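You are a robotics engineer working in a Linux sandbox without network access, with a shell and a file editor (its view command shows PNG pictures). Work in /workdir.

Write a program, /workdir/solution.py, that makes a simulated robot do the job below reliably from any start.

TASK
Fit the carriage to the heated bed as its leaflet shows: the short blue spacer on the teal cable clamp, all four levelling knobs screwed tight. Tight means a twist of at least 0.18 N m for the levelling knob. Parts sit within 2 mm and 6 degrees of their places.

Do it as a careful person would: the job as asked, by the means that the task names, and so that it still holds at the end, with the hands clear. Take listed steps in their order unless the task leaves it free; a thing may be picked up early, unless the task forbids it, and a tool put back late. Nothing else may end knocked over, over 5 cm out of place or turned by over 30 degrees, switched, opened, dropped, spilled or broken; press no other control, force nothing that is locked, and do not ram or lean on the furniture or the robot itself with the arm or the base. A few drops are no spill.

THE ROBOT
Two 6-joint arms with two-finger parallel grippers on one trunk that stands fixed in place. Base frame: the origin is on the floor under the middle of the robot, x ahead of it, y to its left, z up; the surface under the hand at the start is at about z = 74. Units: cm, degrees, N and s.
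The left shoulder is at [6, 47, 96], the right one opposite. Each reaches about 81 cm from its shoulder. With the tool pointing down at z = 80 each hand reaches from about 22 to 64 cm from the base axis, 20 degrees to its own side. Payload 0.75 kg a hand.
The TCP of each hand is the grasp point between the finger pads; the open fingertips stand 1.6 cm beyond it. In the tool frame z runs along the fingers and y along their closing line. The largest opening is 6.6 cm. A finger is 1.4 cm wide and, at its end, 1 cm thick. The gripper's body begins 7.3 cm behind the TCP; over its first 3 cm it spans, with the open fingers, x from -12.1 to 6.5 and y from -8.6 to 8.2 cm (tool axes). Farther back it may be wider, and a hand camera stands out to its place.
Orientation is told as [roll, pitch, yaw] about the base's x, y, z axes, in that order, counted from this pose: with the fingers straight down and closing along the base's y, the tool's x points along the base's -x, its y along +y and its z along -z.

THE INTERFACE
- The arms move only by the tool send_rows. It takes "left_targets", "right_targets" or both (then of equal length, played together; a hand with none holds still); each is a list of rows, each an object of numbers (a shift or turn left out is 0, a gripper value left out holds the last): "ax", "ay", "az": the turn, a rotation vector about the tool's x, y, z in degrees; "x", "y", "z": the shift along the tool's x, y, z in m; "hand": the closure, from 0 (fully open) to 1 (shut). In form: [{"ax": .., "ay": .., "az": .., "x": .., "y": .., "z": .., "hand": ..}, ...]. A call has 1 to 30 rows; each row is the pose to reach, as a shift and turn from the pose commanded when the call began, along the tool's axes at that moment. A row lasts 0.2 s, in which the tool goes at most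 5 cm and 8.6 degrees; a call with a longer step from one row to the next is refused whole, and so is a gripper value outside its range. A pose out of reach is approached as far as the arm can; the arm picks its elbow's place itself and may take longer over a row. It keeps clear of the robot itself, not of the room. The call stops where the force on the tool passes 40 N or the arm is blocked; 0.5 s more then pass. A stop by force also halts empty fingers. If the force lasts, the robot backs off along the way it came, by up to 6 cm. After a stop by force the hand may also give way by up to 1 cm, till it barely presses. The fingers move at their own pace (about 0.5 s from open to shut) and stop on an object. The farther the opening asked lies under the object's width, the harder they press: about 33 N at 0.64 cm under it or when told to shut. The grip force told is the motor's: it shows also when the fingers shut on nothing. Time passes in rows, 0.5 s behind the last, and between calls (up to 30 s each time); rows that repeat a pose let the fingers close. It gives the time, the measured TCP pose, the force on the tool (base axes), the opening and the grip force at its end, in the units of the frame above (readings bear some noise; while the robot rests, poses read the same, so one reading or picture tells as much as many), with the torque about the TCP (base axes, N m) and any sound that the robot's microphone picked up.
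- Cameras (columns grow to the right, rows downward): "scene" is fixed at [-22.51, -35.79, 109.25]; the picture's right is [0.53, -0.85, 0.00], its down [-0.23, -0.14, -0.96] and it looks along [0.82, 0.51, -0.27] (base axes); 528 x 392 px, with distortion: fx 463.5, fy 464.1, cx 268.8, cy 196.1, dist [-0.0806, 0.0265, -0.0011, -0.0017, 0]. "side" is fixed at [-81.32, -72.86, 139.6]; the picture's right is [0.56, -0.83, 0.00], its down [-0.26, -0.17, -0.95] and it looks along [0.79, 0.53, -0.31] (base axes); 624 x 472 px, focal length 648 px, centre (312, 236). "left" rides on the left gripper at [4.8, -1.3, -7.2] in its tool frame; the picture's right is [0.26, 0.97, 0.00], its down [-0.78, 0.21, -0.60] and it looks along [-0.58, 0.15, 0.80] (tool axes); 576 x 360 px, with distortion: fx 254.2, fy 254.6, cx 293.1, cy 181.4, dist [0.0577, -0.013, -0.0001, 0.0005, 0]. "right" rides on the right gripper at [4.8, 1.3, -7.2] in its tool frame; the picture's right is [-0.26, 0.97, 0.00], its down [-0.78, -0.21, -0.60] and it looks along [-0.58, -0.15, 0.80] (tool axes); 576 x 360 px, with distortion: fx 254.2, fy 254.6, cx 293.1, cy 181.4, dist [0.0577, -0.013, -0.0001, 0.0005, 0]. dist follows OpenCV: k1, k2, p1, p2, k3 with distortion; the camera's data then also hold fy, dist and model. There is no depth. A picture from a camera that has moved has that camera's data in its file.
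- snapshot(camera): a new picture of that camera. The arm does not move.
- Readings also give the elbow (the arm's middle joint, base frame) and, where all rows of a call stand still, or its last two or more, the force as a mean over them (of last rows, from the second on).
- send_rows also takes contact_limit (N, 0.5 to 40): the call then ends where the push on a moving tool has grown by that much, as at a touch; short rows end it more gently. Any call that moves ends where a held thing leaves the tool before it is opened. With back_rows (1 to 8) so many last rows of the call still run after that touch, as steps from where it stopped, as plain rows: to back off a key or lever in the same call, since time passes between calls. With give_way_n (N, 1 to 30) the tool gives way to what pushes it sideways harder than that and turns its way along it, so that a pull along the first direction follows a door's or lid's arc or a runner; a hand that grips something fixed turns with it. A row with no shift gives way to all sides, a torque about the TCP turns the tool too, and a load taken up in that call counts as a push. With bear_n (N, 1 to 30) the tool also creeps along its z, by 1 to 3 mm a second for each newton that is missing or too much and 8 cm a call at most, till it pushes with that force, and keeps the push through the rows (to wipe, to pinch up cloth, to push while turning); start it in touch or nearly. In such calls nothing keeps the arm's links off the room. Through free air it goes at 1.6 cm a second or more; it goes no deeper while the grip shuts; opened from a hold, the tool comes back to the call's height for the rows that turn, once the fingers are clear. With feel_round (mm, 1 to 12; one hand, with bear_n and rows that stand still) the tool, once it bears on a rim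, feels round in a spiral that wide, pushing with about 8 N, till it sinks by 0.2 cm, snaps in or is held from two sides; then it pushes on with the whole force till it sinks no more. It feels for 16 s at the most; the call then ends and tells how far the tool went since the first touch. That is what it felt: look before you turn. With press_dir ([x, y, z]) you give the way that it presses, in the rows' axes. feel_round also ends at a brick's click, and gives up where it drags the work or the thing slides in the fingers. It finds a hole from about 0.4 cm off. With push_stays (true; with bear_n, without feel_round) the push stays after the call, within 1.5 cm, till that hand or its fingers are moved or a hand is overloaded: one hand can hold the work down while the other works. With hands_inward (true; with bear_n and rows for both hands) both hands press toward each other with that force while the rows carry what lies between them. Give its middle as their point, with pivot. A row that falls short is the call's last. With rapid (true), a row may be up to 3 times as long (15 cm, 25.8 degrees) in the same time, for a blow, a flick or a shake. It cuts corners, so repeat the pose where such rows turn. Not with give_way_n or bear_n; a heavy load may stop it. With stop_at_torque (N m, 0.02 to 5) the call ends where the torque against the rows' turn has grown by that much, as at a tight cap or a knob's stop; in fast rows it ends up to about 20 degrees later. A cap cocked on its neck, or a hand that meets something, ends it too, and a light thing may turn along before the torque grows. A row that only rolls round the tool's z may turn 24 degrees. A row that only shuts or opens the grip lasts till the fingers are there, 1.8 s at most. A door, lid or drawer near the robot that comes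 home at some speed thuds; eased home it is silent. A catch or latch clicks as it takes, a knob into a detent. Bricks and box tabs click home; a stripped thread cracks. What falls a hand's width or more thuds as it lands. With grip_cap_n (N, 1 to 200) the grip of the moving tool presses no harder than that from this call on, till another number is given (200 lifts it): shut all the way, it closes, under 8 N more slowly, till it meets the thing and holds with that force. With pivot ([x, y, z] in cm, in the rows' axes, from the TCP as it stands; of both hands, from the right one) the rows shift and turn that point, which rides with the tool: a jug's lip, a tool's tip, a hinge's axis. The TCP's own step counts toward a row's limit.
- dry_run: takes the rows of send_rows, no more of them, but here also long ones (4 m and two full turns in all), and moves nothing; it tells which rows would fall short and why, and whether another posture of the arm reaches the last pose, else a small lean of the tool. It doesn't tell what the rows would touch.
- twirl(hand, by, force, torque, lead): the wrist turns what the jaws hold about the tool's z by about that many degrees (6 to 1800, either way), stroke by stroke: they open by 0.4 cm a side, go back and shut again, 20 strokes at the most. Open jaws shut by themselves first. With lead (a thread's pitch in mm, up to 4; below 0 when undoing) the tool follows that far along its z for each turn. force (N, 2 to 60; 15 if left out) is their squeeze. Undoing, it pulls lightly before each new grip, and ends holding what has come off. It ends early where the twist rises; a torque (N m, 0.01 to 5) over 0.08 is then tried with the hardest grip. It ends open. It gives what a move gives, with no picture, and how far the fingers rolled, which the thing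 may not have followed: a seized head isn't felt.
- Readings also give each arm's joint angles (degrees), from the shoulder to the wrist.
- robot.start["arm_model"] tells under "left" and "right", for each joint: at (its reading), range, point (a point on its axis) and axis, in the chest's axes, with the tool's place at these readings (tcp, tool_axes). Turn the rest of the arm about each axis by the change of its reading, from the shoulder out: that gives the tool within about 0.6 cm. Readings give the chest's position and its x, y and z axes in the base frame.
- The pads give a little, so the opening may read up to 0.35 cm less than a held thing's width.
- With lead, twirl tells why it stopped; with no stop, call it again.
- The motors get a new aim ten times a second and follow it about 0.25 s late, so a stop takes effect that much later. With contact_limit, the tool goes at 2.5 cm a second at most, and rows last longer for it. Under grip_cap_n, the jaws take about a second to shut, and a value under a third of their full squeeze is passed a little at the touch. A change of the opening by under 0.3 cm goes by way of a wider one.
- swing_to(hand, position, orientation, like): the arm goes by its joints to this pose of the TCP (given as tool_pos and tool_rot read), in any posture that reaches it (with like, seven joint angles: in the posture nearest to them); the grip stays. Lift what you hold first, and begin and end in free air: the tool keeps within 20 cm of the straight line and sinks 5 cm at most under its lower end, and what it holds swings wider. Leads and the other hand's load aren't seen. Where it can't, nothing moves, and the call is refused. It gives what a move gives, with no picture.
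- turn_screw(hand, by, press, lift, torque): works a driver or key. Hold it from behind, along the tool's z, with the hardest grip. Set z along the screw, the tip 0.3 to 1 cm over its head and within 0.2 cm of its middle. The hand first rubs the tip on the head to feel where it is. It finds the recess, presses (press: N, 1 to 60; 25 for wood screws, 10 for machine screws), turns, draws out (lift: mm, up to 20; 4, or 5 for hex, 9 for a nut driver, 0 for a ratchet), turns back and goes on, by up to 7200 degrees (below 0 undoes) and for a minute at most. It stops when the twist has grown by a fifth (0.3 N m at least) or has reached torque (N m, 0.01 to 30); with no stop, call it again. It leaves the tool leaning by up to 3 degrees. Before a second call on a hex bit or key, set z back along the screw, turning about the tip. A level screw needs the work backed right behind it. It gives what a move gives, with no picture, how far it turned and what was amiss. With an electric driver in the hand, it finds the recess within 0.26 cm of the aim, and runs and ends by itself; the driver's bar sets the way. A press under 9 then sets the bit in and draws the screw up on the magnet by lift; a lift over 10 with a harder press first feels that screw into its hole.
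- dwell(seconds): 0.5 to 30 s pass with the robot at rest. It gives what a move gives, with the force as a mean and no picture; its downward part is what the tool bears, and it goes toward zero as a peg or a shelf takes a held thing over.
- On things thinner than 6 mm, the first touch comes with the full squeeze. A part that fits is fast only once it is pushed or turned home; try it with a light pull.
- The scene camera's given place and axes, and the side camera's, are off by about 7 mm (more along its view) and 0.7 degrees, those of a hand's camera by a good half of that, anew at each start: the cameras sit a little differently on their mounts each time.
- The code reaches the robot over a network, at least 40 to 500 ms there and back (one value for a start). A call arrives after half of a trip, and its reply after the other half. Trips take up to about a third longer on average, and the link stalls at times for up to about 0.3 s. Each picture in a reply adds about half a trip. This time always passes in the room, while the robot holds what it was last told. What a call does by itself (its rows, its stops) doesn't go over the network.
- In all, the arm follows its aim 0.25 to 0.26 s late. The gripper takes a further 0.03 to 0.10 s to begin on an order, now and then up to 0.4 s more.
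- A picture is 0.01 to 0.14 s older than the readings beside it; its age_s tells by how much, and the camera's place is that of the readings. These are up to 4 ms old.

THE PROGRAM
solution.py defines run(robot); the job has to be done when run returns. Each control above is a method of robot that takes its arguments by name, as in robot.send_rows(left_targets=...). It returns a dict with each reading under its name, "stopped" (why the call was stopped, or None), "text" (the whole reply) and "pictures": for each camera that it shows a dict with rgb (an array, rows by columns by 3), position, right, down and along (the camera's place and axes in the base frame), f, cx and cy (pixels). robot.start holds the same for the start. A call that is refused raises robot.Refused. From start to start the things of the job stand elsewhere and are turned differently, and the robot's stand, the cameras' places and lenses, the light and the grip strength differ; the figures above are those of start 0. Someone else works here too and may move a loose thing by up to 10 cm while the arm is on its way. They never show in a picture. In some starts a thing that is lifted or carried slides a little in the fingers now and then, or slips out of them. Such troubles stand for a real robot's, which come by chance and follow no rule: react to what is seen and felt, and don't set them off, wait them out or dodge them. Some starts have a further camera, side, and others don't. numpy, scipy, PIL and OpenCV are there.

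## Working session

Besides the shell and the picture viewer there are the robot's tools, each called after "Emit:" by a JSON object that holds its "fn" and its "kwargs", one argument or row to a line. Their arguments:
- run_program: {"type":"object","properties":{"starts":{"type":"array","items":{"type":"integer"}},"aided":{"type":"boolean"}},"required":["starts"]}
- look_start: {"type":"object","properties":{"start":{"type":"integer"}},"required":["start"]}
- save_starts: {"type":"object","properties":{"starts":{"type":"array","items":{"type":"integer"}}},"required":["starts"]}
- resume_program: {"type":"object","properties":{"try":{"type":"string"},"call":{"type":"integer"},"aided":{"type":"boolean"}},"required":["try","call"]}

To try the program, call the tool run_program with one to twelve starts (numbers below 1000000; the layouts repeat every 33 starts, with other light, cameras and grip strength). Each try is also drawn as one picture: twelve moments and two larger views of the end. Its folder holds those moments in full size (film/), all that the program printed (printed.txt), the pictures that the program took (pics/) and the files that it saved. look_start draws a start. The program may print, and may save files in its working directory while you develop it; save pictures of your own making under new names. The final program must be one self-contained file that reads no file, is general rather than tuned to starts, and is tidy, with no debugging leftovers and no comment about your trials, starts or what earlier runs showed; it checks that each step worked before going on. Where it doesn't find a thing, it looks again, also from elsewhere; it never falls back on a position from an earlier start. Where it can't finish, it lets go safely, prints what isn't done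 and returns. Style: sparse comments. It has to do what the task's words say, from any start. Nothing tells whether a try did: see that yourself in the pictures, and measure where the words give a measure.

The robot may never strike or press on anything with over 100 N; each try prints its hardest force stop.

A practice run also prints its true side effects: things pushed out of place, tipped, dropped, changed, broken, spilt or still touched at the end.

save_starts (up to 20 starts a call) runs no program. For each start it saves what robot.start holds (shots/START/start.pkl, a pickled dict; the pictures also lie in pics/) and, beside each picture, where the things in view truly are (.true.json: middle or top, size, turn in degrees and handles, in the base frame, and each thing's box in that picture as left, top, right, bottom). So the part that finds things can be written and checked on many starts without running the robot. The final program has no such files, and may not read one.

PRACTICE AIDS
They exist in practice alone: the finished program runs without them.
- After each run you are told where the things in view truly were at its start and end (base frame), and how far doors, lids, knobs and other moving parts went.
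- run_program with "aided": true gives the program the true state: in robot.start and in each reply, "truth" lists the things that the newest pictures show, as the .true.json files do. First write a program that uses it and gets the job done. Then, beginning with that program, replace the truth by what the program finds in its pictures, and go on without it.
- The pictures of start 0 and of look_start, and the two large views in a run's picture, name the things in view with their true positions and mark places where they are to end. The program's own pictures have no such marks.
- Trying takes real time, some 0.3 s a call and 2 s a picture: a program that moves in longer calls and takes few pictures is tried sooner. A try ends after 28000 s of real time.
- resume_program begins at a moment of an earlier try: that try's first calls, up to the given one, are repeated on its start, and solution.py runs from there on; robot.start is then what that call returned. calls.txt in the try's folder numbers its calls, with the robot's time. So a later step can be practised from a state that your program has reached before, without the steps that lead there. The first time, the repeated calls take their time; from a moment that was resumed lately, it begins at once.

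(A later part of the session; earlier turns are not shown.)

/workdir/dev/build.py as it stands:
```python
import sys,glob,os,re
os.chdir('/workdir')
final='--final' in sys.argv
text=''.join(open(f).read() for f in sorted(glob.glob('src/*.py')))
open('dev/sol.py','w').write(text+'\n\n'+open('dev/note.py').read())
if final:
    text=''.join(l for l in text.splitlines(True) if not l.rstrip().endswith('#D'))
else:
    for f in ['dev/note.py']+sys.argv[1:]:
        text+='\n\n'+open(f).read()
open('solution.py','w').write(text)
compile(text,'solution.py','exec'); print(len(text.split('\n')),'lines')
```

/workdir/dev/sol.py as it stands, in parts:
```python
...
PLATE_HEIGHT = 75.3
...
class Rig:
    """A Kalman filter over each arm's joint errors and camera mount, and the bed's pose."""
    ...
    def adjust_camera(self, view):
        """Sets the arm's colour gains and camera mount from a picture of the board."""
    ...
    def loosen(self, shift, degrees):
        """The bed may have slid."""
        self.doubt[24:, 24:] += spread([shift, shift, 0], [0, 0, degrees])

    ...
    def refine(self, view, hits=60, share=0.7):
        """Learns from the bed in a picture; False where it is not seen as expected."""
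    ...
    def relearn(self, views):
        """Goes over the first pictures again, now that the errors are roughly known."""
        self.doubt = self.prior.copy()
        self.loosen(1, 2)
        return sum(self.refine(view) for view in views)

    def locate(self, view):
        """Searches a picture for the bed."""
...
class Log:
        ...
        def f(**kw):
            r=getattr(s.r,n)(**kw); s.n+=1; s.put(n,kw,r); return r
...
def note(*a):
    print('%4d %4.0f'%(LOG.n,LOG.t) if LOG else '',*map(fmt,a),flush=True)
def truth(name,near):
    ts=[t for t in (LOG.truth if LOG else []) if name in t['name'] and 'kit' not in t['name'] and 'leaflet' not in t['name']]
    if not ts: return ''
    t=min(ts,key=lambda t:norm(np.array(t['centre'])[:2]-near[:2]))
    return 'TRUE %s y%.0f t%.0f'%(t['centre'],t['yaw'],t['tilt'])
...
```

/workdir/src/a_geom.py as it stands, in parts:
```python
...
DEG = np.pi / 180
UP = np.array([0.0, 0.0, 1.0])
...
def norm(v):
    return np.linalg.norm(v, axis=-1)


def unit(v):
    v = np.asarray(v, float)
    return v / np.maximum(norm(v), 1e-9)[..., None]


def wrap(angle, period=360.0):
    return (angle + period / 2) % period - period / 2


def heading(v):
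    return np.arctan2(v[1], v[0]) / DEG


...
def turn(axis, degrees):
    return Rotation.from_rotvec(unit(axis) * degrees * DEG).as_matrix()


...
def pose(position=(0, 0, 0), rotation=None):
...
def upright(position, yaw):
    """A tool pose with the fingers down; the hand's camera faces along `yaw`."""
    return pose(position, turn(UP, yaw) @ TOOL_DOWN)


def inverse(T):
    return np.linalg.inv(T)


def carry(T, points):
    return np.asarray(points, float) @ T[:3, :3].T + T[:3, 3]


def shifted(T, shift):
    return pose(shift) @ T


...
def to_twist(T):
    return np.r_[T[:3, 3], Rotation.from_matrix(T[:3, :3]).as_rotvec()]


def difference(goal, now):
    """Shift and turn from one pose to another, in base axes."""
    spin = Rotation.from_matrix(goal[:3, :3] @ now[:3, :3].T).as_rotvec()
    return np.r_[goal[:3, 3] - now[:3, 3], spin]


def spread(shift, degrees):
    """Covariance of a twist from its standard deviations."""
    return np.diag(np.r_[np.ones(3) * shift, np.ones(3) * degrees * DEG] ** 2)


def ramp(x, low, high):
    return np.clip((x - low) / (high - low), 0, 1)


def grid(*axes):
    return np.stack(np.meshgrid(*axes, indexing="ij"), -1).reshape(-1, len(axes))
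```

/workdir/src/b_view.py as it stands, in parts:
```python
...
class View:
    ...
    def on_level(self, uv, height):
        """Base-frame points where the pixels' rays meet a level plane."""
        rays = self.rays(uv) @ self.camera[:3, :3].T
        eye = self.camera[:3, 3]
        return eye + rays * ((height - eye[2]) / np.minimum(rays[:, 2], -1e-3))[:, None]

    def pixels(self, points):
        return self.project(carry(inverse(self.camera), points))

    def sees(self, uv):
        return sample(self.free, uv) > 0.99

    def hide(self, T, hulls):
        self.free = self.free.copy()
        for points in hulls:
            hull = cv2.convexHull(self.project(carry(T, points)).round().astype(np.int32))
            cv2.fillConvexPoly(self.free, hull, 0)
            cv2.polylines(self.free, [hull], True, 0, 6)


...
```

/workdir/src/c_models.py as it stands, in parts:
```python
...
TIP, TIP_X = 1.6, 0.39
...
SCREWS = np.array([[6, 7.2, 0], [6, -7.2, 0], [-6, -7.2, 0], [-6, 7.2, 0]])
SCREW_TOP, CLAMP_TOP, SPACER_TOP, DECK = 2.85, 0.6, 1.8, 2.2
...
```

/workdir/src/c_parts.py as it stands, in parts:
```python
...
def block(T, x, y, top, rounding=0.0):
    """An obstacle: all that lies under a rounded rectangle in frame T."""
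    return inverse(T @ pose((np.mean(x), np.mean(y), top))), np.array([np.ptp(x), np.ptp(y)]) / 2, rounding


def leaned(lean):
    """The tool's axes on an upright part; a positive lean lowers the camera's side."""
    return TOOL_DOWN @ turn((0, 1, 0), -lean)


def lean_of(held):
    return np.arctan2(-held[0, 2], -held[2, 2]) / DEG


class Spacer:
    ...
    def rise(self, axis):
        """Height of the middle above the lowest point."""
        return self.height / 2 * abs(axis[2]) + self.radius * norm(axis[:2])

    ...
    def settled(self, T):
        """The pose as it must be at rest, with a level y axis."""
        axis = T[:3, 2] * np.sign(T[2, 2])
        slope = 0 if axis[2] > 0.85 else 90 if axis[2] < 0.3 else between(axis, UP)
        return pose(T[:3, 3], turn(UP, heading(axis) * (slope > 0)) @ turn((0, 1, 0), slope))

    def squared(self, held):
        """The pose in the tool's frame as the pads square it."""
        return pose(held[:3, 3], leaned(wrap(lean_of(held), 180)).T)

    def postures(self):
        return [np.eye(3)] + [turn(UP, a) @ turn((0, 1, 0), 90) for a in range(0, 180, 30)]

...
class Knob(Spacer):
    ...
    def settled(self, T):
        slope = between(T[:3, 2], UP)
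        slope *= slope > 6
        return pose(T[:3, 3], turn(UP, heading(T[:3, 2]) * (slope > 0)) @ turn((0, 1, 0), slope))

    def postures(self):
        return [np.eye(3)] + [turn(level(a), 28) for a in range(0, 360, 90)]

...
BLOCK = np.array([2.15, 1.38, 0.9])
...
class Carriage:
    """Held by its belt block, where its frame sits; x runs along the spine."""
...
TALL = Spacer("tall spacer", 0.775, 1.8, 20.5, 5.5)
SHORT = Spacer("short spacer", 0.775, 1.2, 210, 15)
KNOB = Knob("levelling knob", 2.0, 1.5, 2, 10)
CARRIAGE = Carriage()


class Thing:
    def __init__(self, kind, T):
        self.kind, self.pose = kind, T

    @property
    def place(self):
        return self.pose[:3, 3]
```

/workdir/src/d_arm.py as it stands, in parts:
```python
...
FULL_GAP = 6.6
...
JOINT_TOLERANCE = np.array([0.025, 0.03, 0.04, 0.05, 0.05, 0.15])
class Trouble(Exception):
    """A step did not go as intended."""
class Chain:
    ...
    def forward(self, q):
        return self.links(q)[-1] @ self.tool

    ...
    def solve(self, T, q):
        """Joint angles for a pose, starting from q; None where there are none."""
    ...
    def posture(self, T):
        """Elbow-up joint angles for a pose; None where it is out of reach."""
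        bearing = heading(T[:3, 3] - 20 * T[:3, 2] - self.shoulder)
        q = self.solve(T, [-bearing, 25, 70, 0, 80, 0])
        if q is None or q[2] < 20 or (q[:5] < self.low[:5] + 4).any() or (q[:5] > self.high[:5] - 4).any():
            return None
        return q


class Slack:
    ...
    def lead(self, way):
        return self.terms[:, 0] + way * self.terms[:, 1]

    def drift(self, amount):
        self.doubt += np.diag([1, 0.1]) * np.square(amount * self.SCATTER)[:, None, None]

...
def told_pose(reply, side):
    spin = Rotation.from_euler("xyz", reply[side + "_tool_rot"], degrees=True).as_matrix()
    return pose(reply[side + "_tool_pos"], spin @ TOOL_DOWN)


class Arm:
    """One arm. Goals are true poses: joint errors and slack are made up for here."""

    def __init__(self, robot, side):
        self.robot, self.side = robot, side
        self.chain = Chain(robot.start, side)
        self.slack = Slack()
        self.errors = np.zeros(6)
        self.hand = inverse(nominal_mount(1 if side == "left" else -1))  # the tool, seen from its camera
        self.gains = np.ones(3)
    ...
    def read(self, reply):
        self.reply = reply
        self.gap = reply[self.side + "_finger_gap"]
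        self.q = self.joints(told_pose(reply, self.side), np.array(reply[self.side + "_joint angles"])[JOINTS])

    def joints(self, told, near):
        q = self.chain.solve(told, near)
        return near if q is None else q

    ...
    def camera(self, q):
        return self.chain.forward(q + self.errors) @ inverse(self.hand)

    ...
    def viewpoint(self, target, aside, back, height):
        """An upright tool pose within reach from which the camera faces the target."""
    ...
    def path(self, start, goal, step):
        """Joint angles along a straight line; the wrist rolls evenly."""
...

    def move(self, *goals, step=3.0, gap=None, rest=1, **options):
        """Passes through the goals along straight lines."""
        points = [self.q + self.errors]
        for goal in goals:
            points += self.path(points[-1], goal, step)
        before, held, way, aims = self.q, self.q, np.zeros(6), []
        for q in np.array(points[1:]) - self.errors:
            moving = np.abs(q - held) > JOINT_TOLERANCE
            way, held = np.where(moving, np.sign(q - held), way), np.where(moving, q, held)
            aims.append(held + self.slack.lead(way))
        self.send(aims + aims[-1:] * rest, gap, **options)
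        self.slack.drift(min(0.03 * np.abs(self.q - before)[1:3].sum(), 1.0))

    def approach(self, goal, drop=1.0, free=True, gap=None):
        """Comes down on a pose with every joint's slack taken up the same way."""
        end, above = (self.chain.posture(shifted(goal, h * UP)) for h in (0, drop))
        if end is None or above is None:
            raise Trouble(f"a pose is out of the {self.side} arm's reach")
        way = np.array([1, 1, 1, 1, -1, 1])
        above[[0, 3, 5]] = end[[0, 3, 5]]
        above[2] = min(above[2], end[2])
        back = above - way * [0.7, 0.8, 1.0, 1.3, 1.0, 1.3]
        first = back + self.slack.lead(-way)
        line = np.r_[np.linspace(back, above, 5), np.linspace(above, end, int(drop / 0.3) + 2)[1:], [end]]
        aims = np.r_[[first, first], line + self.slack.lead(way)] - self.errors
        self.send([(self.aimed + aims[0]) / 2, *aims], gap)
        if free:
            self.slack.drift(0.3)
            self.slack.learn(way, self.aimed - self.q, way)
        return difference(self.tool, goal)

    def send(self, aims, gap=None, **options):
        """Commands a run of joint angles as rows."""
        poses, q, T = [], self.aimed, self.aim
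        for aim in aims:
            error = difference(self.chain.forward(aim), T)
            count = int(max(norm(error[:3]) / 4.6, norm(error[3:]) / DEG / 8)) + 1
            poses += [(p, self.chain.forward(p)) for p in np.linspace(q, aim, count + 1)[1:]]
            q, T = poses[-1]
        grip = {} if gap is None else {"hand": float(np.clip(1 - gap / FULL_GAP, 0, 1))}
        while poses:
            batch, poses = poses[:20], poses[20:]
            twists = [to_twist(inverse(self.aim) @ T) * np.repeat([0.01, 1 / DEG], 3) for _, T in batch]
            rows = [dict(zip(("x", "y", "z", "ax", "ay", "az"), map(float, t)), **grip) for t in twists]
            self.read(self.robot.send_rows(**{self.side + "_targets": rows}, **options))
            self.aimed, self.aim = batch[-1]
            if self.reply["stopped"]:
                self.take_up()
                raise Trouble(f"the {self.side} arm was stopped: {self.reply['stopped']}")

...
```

```bash
cd /workdir; python3 - <<'E'
p='/workdir/src/d_arm.py'; s=open(p).read()
s=s.replace('''        if q is None or q[2] < 20 or (q[:5] < self.low[:5] + 4).any() or (q[:5] > self.high[:5] - 4).any():
            return None
        return q
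''','''        if q is None or q[2] < 20 or (q < self.low + 4).any() or (q > self.high - 4).any():
            return None
        return q

    def stretch(self, poses):
        return norm(poses[..., :3, 3] - 20 * poses[..., :3, 2] - self.shoulder)
''')
a=s.index('    def move('); b=s.index('    def approach(')
s=s[:a]+'''    def route(self, goals, step):
        points = [self.q + self.errors]
        for goal in goals:
            points += self.path(points[-1], goal, step)
        return np.array(points[1:])

    def move(self, *goals, step=3.0, gap=None, rest=2):
        """Passes through the goals along straight lines."""
        before, held, way, aims = self.q, self.q, np.zeros(6), []
        for q in self.route(goals, step) - self.errors:
            moving = np.abs(q - held) > JOINT_TOLERANCE
            way, held = np.where(moving, np.sign(q - held), way), np.where(moving, q, held)
            aims.append(held + self.slack.lead(way))
        self.send(aims + aims[-1:] * rest, gap)
        self.slack.drift(min(0.03 * np.abs(self.q - before)[1:3].sum(), 1.0))

    def lift(self, height):
        self.move(shifted(self.tool, height * UP), step=1.2)

'''+s[b:]
a=s.index('    def send(')
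s=s[:a]+'''    def sink(self, depth):
        """Goes on straight down after an approach."""
        q = self.q + self.errors
        change = self.joints(shifted(self.tool, -depth * UP), q) - q
        steps = np.r_[np.linspace(0, 1, int(depth / 0.2) + 2)[1:], 1, 1]
        self.send(self.aimed + np.outer(steps, change))

    def ease(self):
        """Stops pushing, and stays in place."""
        self.send([self.q + self.slack.lead(0)] * 2)

    def send(self, aims, gap=None):
        """Commands a run of joint angles as rows."""
        poses, q, T = [], self.aimed, self.aim
        for aim in aims:
            error = difference(self.chain.forward(aim), T)
            count = int(max(norm(error[:3]) / 4.6, norm(error[3:]) / DEG / 8)) + 1
            poses += [(p, self.chain.forward(p)) for p in np.linspace(q, aim, count + 1)[1:]]
            q, T = poses[-1]
        while poses:
            batch, poses = poses[:20], poses[20:]
            if not self.play([row(to_twist(inverse(self.aim) @ T), gap) for _, T in batch], *batch[-1]):
                raise Trouble(f"the {self.side} arm was stopped: {self.reply['stopped']}")

    def play(self, rows, aimed, aim, **options):
        self.read(self.robot.send_rows(**{self.side + "_targets": rows}, **options))
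        if self.reply["stopped"]:
            note("STOPPED", self.reply["text"])  #D
            aimed, aim = self.q, told_pose(self.reply, self.side)
            self.slack.drift(3)
        self.aimed, self.aim = aimed, aim
        return not self.reply["stopped"]

    def roll(self, degrees, pace=23.5, press=0.0, gap=None, **options):
        """Turns the wrist, after a push of `press` cm; with `gap`, lets go meanwhile."""
        rolls = np.linspace(0, degrees, int(abs(degrees) / pace) + 2)
        rows = [row((0, 0, press, 0, 0, a * DEG), gap) for a in rolls]
        if gap is not None:
            rows = [row(np.zeros(6), gap)] + rows + [rows[-1], dict(rows[-1], hand=1.0)]
        aim = self.aim @ pose(press * UP, turn(UP, degrees))
        return self.play(rows, self.joints(aim, self.aimed - (0, 0, 0, 0, 0, degrees)), aim, **options)

    def fingers(self, gap):
        self.send([self.aimed] * 2, gap)
        return self.gap
'''
s=s.replace('''class Arm:
''','''def row(twist, gap):
    values = dict(zip(("x", "y", "z", "ax", "ay", "az"), map(float, twist * np.repeat([0.01, 1 / DEG], 3))))
    return values if gap is None else dict(values, hand=float(np.clip(1 - gap / FULL_GAP, 0, 1)))


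class Arm:
''')
s=s.replace('''        self.gap = reply[self.side + "_finger_gap"]
''','''        self.gap = reply[self.side + "_finger_gap"]
        self.twist = -reply[self.side + "_wrist_torque"][2]
''')
open(p,'w').write(s)
E
cat > src/f_room.py <<'E'


# ---------------------------------------------------------------- room to move

def gripper_points(gap):
    """Points on the fingers, the rail, the camera and the bracket opposite it."""
    points = []
    for z in (TIP, 0.7, -0.4, -2.0, -3.9):
        up = (TIP - z) / 5.5
        xs, ys = np.linspace(-0.31 - 1.4 * up, 1.09 + 0.9 * up, 3), gap / 2 + np.linspace(0, 1 + 1.5 * up, 3)
        points.append(grid(xs, np.r_[ys, -ys], [z]))
    return np.concatenate(points + [grid((-2.8, 0, 2.8), np.linspace(-8.8, 8.8, 11), [-7.0]),
                                    grid((4.5, 6.7), np.linspace(-2.8, 2.8, 5), [-6.8]),
                                    grid((-12.4, -10.5), (-2.6, -0.9, 0.9, 2.6), (-9.0, -13.0))])


def clearance(poses, points, blocks):
    """The least distance of the points from the blocks, at each pose; height counts threefold."""
    world = np.float32(points @ poses[:, :3, :3].transpose(0, 2, 1) + poses[:, None, :3, 3])
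    least = np.full(len(poses), 9.0)
    for frame, half, rounding in blocks:
        x, y, z = np.moveaxis(world @ np.float32(frame[:3, :3].T) + np.float32(frame[:3, 3]), -1, 0)
        x, y = np.abs(x) - half[0], np.abs(y) - half[1]
        aside = np.where((x > 0) & (y > 0), np.hypot(x, y), np.maximum(x, y)) - rounding
        least = np.minimum(least, np.maximum(aside, 3 * z).min(1))
    return least


def furniture(home):
    """Table, board, rails and leaflet round the bed's first place, and the robot's stand."""
    leaflet = home @ pose((21.5, 0, -1.3), turn((0, 1, 0), -60))
    return [block(home, (-17, 60), (-80, 80), -1.3), block(home, (-13.5, 18.5), (-35, 35), -0.5),
            block(home, (-4, 9), (-24.7, -20.5), 0.5), block(leaflet, (0, 31), (-22, 22), 0),
            block(np.eye(4), (-20, 19), (-70, 70), 87.5)]


def bed_blocks(bed):
    return [block(bed, (-9, 9), (-9, 9), 0), block(bed, (4.8, 9.8), (6, 8.4), CLAMP_TOP),
            block(bed, (8.2, 9.8), (6.3, 8.1), 1.45)] + [
                block(bed @ pose(screw), (0, 0), (0, 0), SCREW_TOP, 0.6) for screw in SCREWS]


def slant(poses):
    return np.arccos(np.clip(-poses[..., 2, 2], -1, 1)) / DEG


def strain(arm, poses, reach):
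    """What speaks against each pose: a stretched arm, a slanted tool, a wrist near its stop."""
    stretch = arm.chain.stretch(poses)
    outward = poses[:, :3, 3] - 20 * poses[:, :3, 2] - arm.chain.shoulder
    roll = np.abs(wrap(heading(poses[:, :3, 1].T) - 90 - heading(outward.T)))
    cost = 6 * ramp(stretch, reach - 4, reach) ** 2 + (slant(poses) / 20) ** 2 + 3 * ramp(roll, 130, 165)
    return np.where((stretch > reach) | (roll > 165), np.inf, cost)


def squeeze(room):
    return np.where(room < 0.1, np.inf, 12 * ramp(room, 0.75, 0.1) ** 2)


def cheapest(arm, poses, costs):
    """Index of the cheapest pose that the arm can come down on, or None."""
    for k in np.argsort(costs)[:np.isfinite(costs).sum()]:
        if all(arm.chain.posture(shifted(poses[k], h * UP)) is not None for h in (0, 6)):
            return k
    return None


def grasps(thing):
    """Tool poses on a thing, and the lean that each has to it."""
    poses, leans = [], []
    for lean in thing.kind.LEANS:
        for spin in thing.kind.SPINS:
            R = thing.pose[:3, :3] @ turn(UP, spin) @ leaned(lean)
            if slant(R) < 46:
                grip = thing.kind.grip(lean, slant(R))
                poses += [pose(thing.place - R @ (grip + shallow * UP), R) for shallow in (0, 0.25)]
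                leans += [lean, lean]
    return np.array(poses), np.array(leans)


def stances(kind, held, foot):
    """Poses that stand a held round part on a point, as upright as the hand can lean."""
    lean = lean_of(held)
    tilt = turn((0, 1, 0), np.clip(lean, -32, 42) - lean)
    return np.array([pose(foot + kind.rise(tilt[:, 2]) * UP, turn(UP, yaw) @ tilt) for yaw in range(0, 360, 10)])
E
cat > src/g_job.py <<'E'


# ---------------------------------------------------------------- looking

STAGE = np.array([-4.9, 0, 0])
HOVER = 0.35
PICK_REACH, WORK_REACH = 59.6, 58.3
ON_SCREWS = pose((DECK + BLOCK[2]) * UP)
LOOKOUTS = [(-9, 27), (4, 30), (16, 26), (14, 6), (-11, 7), (-11, -7), (14, -8), (3, -26)]
MORE_LOOKOUTS = [(26, 26), (-4, 38), (12, 38), (-14, 20), (0, 15), (0, 0), (0, -15), (-8, -32), (14, -32)]


class Bench:
    """What is known of the things on the table, and the moves that keep clear of them."""

    def __init__(self, robot):
        self.rig = Rig(robot)
        self.home = None
        self.loose, self.fitted = [], []  # in the base frame; in the bed's frame
        self.mirages = []
        self.held = None  # in the working tool's frame
        self.working = None

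    def blocks(self, but=None):
        things = [(t.kind, t.pose) for t in self.loose if t is not but]
        things += [(t.kind, self.rig.bed @ t.pose) for t in self.fitted if t is not but]
        return furniture(self.home) + bed_blocks(self.rig.bed) + [b for kind, T in things for b in kind.blocks(T)]

    def park(self, arm):
        goal = upright((32, np.copysign(34, arm.chain.shoulder[1]), 99), 0)
        if self.home is None:
            arm.move(goal, step=4, rest=0)
        else:
            self.travel(arm, goal, rest=0)

    def use(self, arm):
        if self.working not in (None, arm):
            self.park(self.working)
        self.working = arm

    def travel(self, arm, goal, gap=None, rest=2):
        """Goes up, across and down, at the lowest height that is clear."""
        points = gripper_points(arm.gap if gap is None else max(gap, arm.gap))
        if self.held:
            points = np.concatenate([points] + [carry(self.held.pose, hull) for hull in self.held.kind.hulls])
        blocks, ways = self.blocks(), []
        for height in self.rig.bed[2, 3] + np.array([7.5, 10, 13, 17, 23]):
            vias = [shifted(T, max(0, height - T[2, 3]) * UP) for T in (arm.tool, goal)]
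            try:
                start = arm.route(vias[:1], 2)[-1]
                poses = np.array([arm.chain.forward(q) for q in arm.path(start, vias[1], 1.5)])
            except Trouble:
                continue
            ways.append((min(clearance(poses, points, blocks).min(), 2.5), -height, vias))
            if ways[-1][0] == 2.5:
                break
        if not ways:
            raise Trouble(f"the {arm.side} arm has no way there")
        room, _, vias = max(ways, key=lambda way: way[:2])
        if room < 2.5: note("travel room", float(room), vias[0][2, 3], vias[1][2, 3])  #D
        arm.move(*vias, goal, step=2.5 if self.held else 3.5, gap=gap, rest=rest)

    def snap(self, arm):
        """A picture, which also brings the held thing and the rig up to date."""
        view = arm.snap()
        if self.held:
            self.refit_held(view)
        clear = copy.copy(view)
        if self.held:
            clear.hide(arm.hand @ self.held.pose, self.held.kind.hulls)
        for thing in self.fitted:
            if thing.kind is not CARRIAGE:
                clear.hide(inverse(view.camera) @ self.rig.bed @ thing.pose, thing.kind.hulls)
        view.clear, view.on_bed = clear, self.rig.refine(clear)
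        view.camera = clear.camera
        return view

    def sight(self, arm):
        """A picture in which the bed has to be found."""
        view = self.snap(arm)
        if not view.on_bed:
            note("sight first", self.rig.fit.hits, self.rig.fit.share)  #D
            self.rig.loosen(0.7, 3)
            if not (self.rig.refine(view.clear) or self.rig.locate(view.clear)):
                raise Trouble("the bed isn't to be seen")
            view.camera = view.clear.camera
        return view

    def refit_held(self, view):
        kind, best = self.held.kind, None
        for x, z, lean in ((0, 0, 0), (0, 0.5, 0), (0.5, 0.3, 0), (-0.5, 0.3, 0), (0, 0.2, 20), (0, 0.2, -20)):
            guess = shifted(self.held.pose, (x, 0, z)) @ pose(rotation=turn((0, 1, 0), lean))
            doubt = spread(0.25, 3) if kind is CARRIAGE else spread([0.25, 0.04, 0.25], [1, 5, 1])
            fit = kind.fit(view, view.arm.hand, guess, doubt)
            best = fit if best is None or fit.share > best.share else best
            if best.share > 0.7:
                break
        self.held.fit = best  #D
        if view.gap < kind.width - 0.6 or best.share < 0.35:
            note("held lost", view.gap, best.hits, best.share)  #D
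            raise Trouble(f"the {kind.name} isn't in the hand")
        self.held.pose = kind.squared(best.pose)

    def look(self, arm, target, aside, back, height):
        self.use(arm)
        goal = arm.viewpoint(target, aside, back, height)
        while clearance(goal[None], gripper_points(FULL_GAP), self.blocks())[0] < 1.5 and height < 25:
            height += 1.5
            goal = arm.viewpoint(target, aside, back, height)
        self.travel(arm, goal, gap=FULL_GAP)
        view = self.snap(arm)
        self.notice(view)
        return view

    def nearer(self, point):
        return min(self.rig.arms, key=lambda arm: norm(point - arm.chain.shoulder))

    def find_bed(self, arm, settle=False):
        self.use(arm)
        around = np.array([44, 3, PLATE_HEIGHT]) if self.rig.bed is None else self.rig.bed[:3, 3]
        for aside, back, height in ((0, 10, 20), (50, 10, 22), (-50, 10, 22), (0, 18, 26)):
            goal = arm.viewpoint(around, aside, back, height)
            if self.home is None:
                arm.move(goal, gap=FULL_GAP)
            else:
                self.travel(arm, goal, gap=FULL_GAP)
            view = arm.snap()
            if (not settle or self.rig.adjust_camera(view)) and self.rig.locate(view):
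                return view
        raise Trouble("the heated bed wasn't found")

    def calibrate(self):
        views, rig = [], self.rig
        self.working = rig.right
        for arm in rig.arms:
            views.append(self.find_bed(arm, settle=True))
            self.home = rig.bed
            for aside, back, height in ((60, 9, 12), (0, 8, 10), (-60, 9, 12)):
                views.append(self.look(arm, rig.bed[:3, 3], aside, back, height))
                note("cal", arm.side, views[-1].on_bed, rig.fit.hits, rig.fit.share)  #D
        if rig.relearn(views) < 5:
            raise Trouble("the bed wasn't seen well enough to work from")
        self.home, self.loose = rig.bed, []
        for view in views:
            view.camera = view.arm.camera(view.q)
            self.notice(view)
        note("calibrated", rig.bed, rig.left.errors, rig.right.errors, truth("heated bed", rig.bed[:3, 3]))  #D

    def plausible(self, kind, point):
        x, y, _ = carry(inverse(self.home), point)
        on_bed = carry(inverse(self.rig.bed), point)
        taken = [t.place for t in self.fitted if t.kind is kind] + [np.zeros(3)] * (kind is TALL)
        return (-18 < x < (33 if y > 19 else 22.5) and abs(y) < 46
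                and all(norm((on_bed - place)[:2]) > 1.2 + 2 * kind.radius * any(place) for place in taken)
                and all(norm(point - place) > 1.5 for place in self.mirages))

    def notice(self, view):
        """Brings the list of loose round parts into line with a picture."""
        eye = view.camera[:3, 3]
        for kind in (TALL, SHORT, KNOB):
            spots = [p for p in kind.spots(view, self.home[2, 3] + 0.2) if norm(p - eye) < 48]
            known = [t for t in self.loose if t.kind is kind]
            for thing in known:
                near = [p for p in spots if norm((p - thing.place)[:2]) < 1.3 + 0.4 * kind.radius]
                outline_seen = view.sees(view.pixels(carry(thing.pose, kind.hulls[0] * 1.5))).all()
                if not near and outline_seen and norm(thing.place - eye) < thing.range + 6:
                    self.loose.remove(thing)
            for spot in spots:
                near = [t for t in self.loose if t.kind is kind
                        and norm((spot - t.place)[:2]) < 1.3 + 0.4 * kind.radius + 0.02 * norm(spot - eye)]
                whole = view.sees(view.pixels(spot + kind.hulls[0])).all()
                if not near and self.plausible(kind, spot):
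                    near = [Thing(kind, pose(spot))]
                    self.loose += near
                for thing in near[:1]:
                    if norm(spot - eye) + 15 * (not whole) < thing.range:
                        thing.pose, thing.range = pose(spot), norm(spot - eye) + 15 * (not whole)

    def notice_carriage(self, view):
        around = view.on_level([view.centre * (1, 0.7)], self.home[2, 3] + 1.2)[0]
        fits = [CARRIAGE.fit(view, inverse(view.camera), shifted(guess, BLOCK[2] * UP), spread([1, 1, 0.6], 5))
                for guess in CARRIAGE.guesses(view, around)]
        fit = max(fits, key=lambda f: f.hits * f.share)
        note("carriage?", fit.pose, fit.hits, fit.share, truth("carriage", fit.pose[:3, 3]))  #D
        if fit.hits > 50 and fit.share > 0.55:
            self.loose = [t for t in self.loose if t.kind is not CARRIAGE] + [Thing(CARRIAGE, fit.pose)]

    def missing(self, kind):
        return COUNTS[kind] - sum(t.kind is kind for t in self.loose + self.fitted)

    def survey(self, lookouts, wanted=None):
        """Looks over the table; with `wanted`, only till such a part is found."""
        targets = carry(self.home, [(x, y, 0) for x, y in lookouts])
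        for target in sorted(targets, key=lambda p: self.nearer(p) is not self.working):
            view = self.look(self.nearer(target), target, 0, 10, 17)
            if self.missing(CARRIAGE) > 0 and (wanted is CARRIAGE or target[1] < self.home[1, 3] - 20):
                self.notice_carriage(view)
            if any(t.kind is wanted for t in self.loose):
                break
        for t in self.loose: note("  loose", t.kind.name, t.place - self.home[:3, 3], t.range)  #D

    def inspect(self, arm, thing):
        """Finds out from two close pictures how a thing lies."""
        kind = thing.kind
        back, height = (7, 11) if kind is CARRIAGE else (5.5, 6.5)
        views = [self.look(arm, thing.place, aside, back, height) for aside in (45, -45)]
        if thing not in self.loose:
            raise Trouble(f"the {kind.name} is no longer there")
        if kind is CARRIAGE:
            guesses = [thing.pose]
        else:
            guesses = [pose(sighted(kind, views, thing.place), R) for R in kind.postures()]
        results = []
        for guess in guesses:
            first = kind.fit(views[0], inverse(views[0].camera), guess, spread(0.3, [10, 10, 3]))
            second = kind.fit(views[1], inverse(views[1].camera), first.pose, first.doubt + spread(0.15, 2))
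            results.append(((first.share + second.share) / 2, second))
        share, fit = max(results, key=lambda result: result[0])
        note("inspect", kind.name, fit.pose, np.array([r[0] for r in results]), truth(kind.name, thing.place))  #D
        if share < 0.5:
            self.loose.remove(thing)
            self.mirages.append(thing.place)
            raise Trouble(f"what looked like a {kind.name} isn't one")
        thing.pose, thing.range = kind.settled(fit.pose), 0


def sighted(kind, views, place):
    """Where the lines of sight to a part's patches meet."""
    weight, pull = 0.02 * np.eye(3), 0.02 * place
    for view in views:
        for spot in sorted(kind.spots(view, place[2]), key=lambda p: norm(p - place))[:1]:
            if norm(spot - place) < 2.5:
                ray = unit(spot - view.camera[:3, 3])
                across = np.eye(3) - np.outer(ray, ray)
                weight, pull = weight + across, pull + across @ spot
    return np.linalg.solve(weight, pull)
E
python3 - <<'E'
p='/workdir/src/c_parts.py'; s=open(p).read()
s=s.replace('''CARRIAGE = Carriage()
''','''CARRIAGE = Carriage()
COUNTS = {TALL: 3, SHORT: 1, CARRIAGE: 1, KNOB: 4}
''').replace('''        self.kind, self.pose = kind, T
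''','''        self.kind, self.pose = kind, T
        self.range = 99  # how far off the picture was that gave the pose
''')
open(p,'w').write(s)
E
cat > dev/exp10.py <<'E'
def run(robot):
    robot=Log(robot); b=Bench(robot)
    b.calibrate(); b.survey(LOOKOUTS)
    todo=sorted(b.loose,key=lambda t:(b.nearer(t.place) is not b.working))
    for t in todo:
        x,y,_=carry(inverse(b.home),t.place)
        if t in b.loose and (x<-13 or x>17 or t.kind is CARRIAGE):
            try: b.inspect(b.nearer(t.place),t)
            except Trouble as e: note('TROUBLE',e)
    note('cpu',time.process_time())
E
python3 dev/build.py dev/exp10.py
```

```text
1425 lines
```

Emit:
{"fn": "run_program", "kwargs": {
  "starts": [1],
  "aided": true
}}

```text
start 1: the program ran to its end; ended at 145 s after 58 calls; force stops 0; side effects: none; picture: runs/016_start1/film.png
truly, at the start (base frame, cm): tall spacer middle [26.1, 26.7, 74.8], turned -89.0 degrees; tall spacer middle [53.7, -2.4, 75.7], turned -128.0 degrees; tall spacer middle [57.1, -5.4, 75.7], turned -86.0 degrees; short spacer middle [50.6, 23.9, 75.4], turned -66.0 degrees; bed carriage middle [42.6, -30.8, 76.3], turned 157.0 degrees; levelling knob middle [40.7, 17.6, 75.5], turned -63.0 degrees; levelling knob middle [42.8, 30.6, 75.5], turned 179.0 degrees; levelling knob middle [27.0, 17.7, 74.9], turned -167.0 degrees; levelling knob middle [58.4, 5.6, 75.5], turned 16.0 degrees; heated bed middle [41.9, 0.5, 76.5], turned -90.0 degrees; heated bed kit board middle [44.0, 0.5, 74.9], turned -90.0 degrees
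truly, at the end (base frame, cm): tall spacer middle [26.1, 26.7, 74.8], turned -89.0 degrees; tall spacer middle [53.7, -2.4, 75.7], turned -128.0 degrees; tall spacer middle [57.1, -5.4, 75.7], turned -86.0 degrees; bed carriage middle [42.6, -30.8, 76.3], turned 157.0 degrees; levelling knob middle [40.7, 17.6, 75.5], turned -63.0 degrees; levelling knob middle [42.8, 30.6, 75.5], turned 179.0 degrees; levelling knob middle [27.0, 17.7, 74.9], turned -167.0 degrees; levelling knob middle [58.4, 5.6, 75.5], turned 16.0 degrees; heated bed middle [41.9, 0.5, 76.5], turned -90.0 degrees; heated bed kit board middle [44.0, 0.5, 74.9], turned -90.0 degrees
   5   12 cal left True 470 0.96
   7   17 cal left True 383 0.97
   9   22 cal left True 342 0.90
  15   41 cal right True 349 0.96
  17   46 cal right True 428 0.97
  19   52 cal right True 484 0.92
  19   52 calibrated <[42.02  0.52 74.79] z[-0. -0.  1.] y1> [-1.25  0.55 -0.48  2.3   0.3  -2.02] [ 1.03  0.01 -0.86 -2.59 -0.24  0.13] TRUE [41.9, 0.5, 76.5] y-90 t0
  25   65 carriage? <[ 43.18 -30.91  75.87] z[-0.01 -0.1   0.99] y67> 240 1.00 TRUE [42.6, -30.8, 76.3] y157 t5
  36   85   loose short spacer [ 8.75 23.48  0.2 ] 25.88
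  36   85   loose levelling knob [-0.88 17.3   0.2 ] 28.76
  36   85   loose levelling knob [17.22  5.2   0.2 ] 24.54
  36   85   loose levelling knob [-14.92  17.27   0.2 ] 24.81
  36   85   loose tall spacer [12.38 -2.29  0.2 ] 22.66
  36   85   loose tall spacer [15.91 -5.34  0.2 ] 22.86
  36   85   loose tall spacer [-15.96  26.31   0.2 ] 26.49
  36   85   loose carriage [  1.16 -31.42   1.08] 99
  36   85   loose levelling knob [ 1.09 30.09  0.2 ] 26.99
  40   93 inspect levelling knob <[58.69  5.77 75.35] z[-0.  0.  1.] y21> [0.85 0.85 0.85 0.86 0.85] TRUE [58.4, 5.6, 75.5] y16 t0
  45  106 inspect levelling knob <[27.25 17.66 74.72] z[-0.18  0.01  0.98] y-8> [0.92 0.87 0.82 0.91 0.92] TRUE [27.0, 17.7, 74.9] y-167 t11
  51  124 inspect tall spacer <[26.1  26.65 74.43] z[1.   0.04 0.02] y9> [0.49 0.99 1.   0.33 0.31 0.28 0.99] TRUE [26.1, 26.7, 74.8] y-89 t90
  58  144 inspect carriage <[ 43.04 -30.93  76.01] z[-0.01 -0.1   0.99] y67> [0.99] TRUE [42.6, -30.8, 76.3] y157 t5
  58  144 cpu 15.12
```

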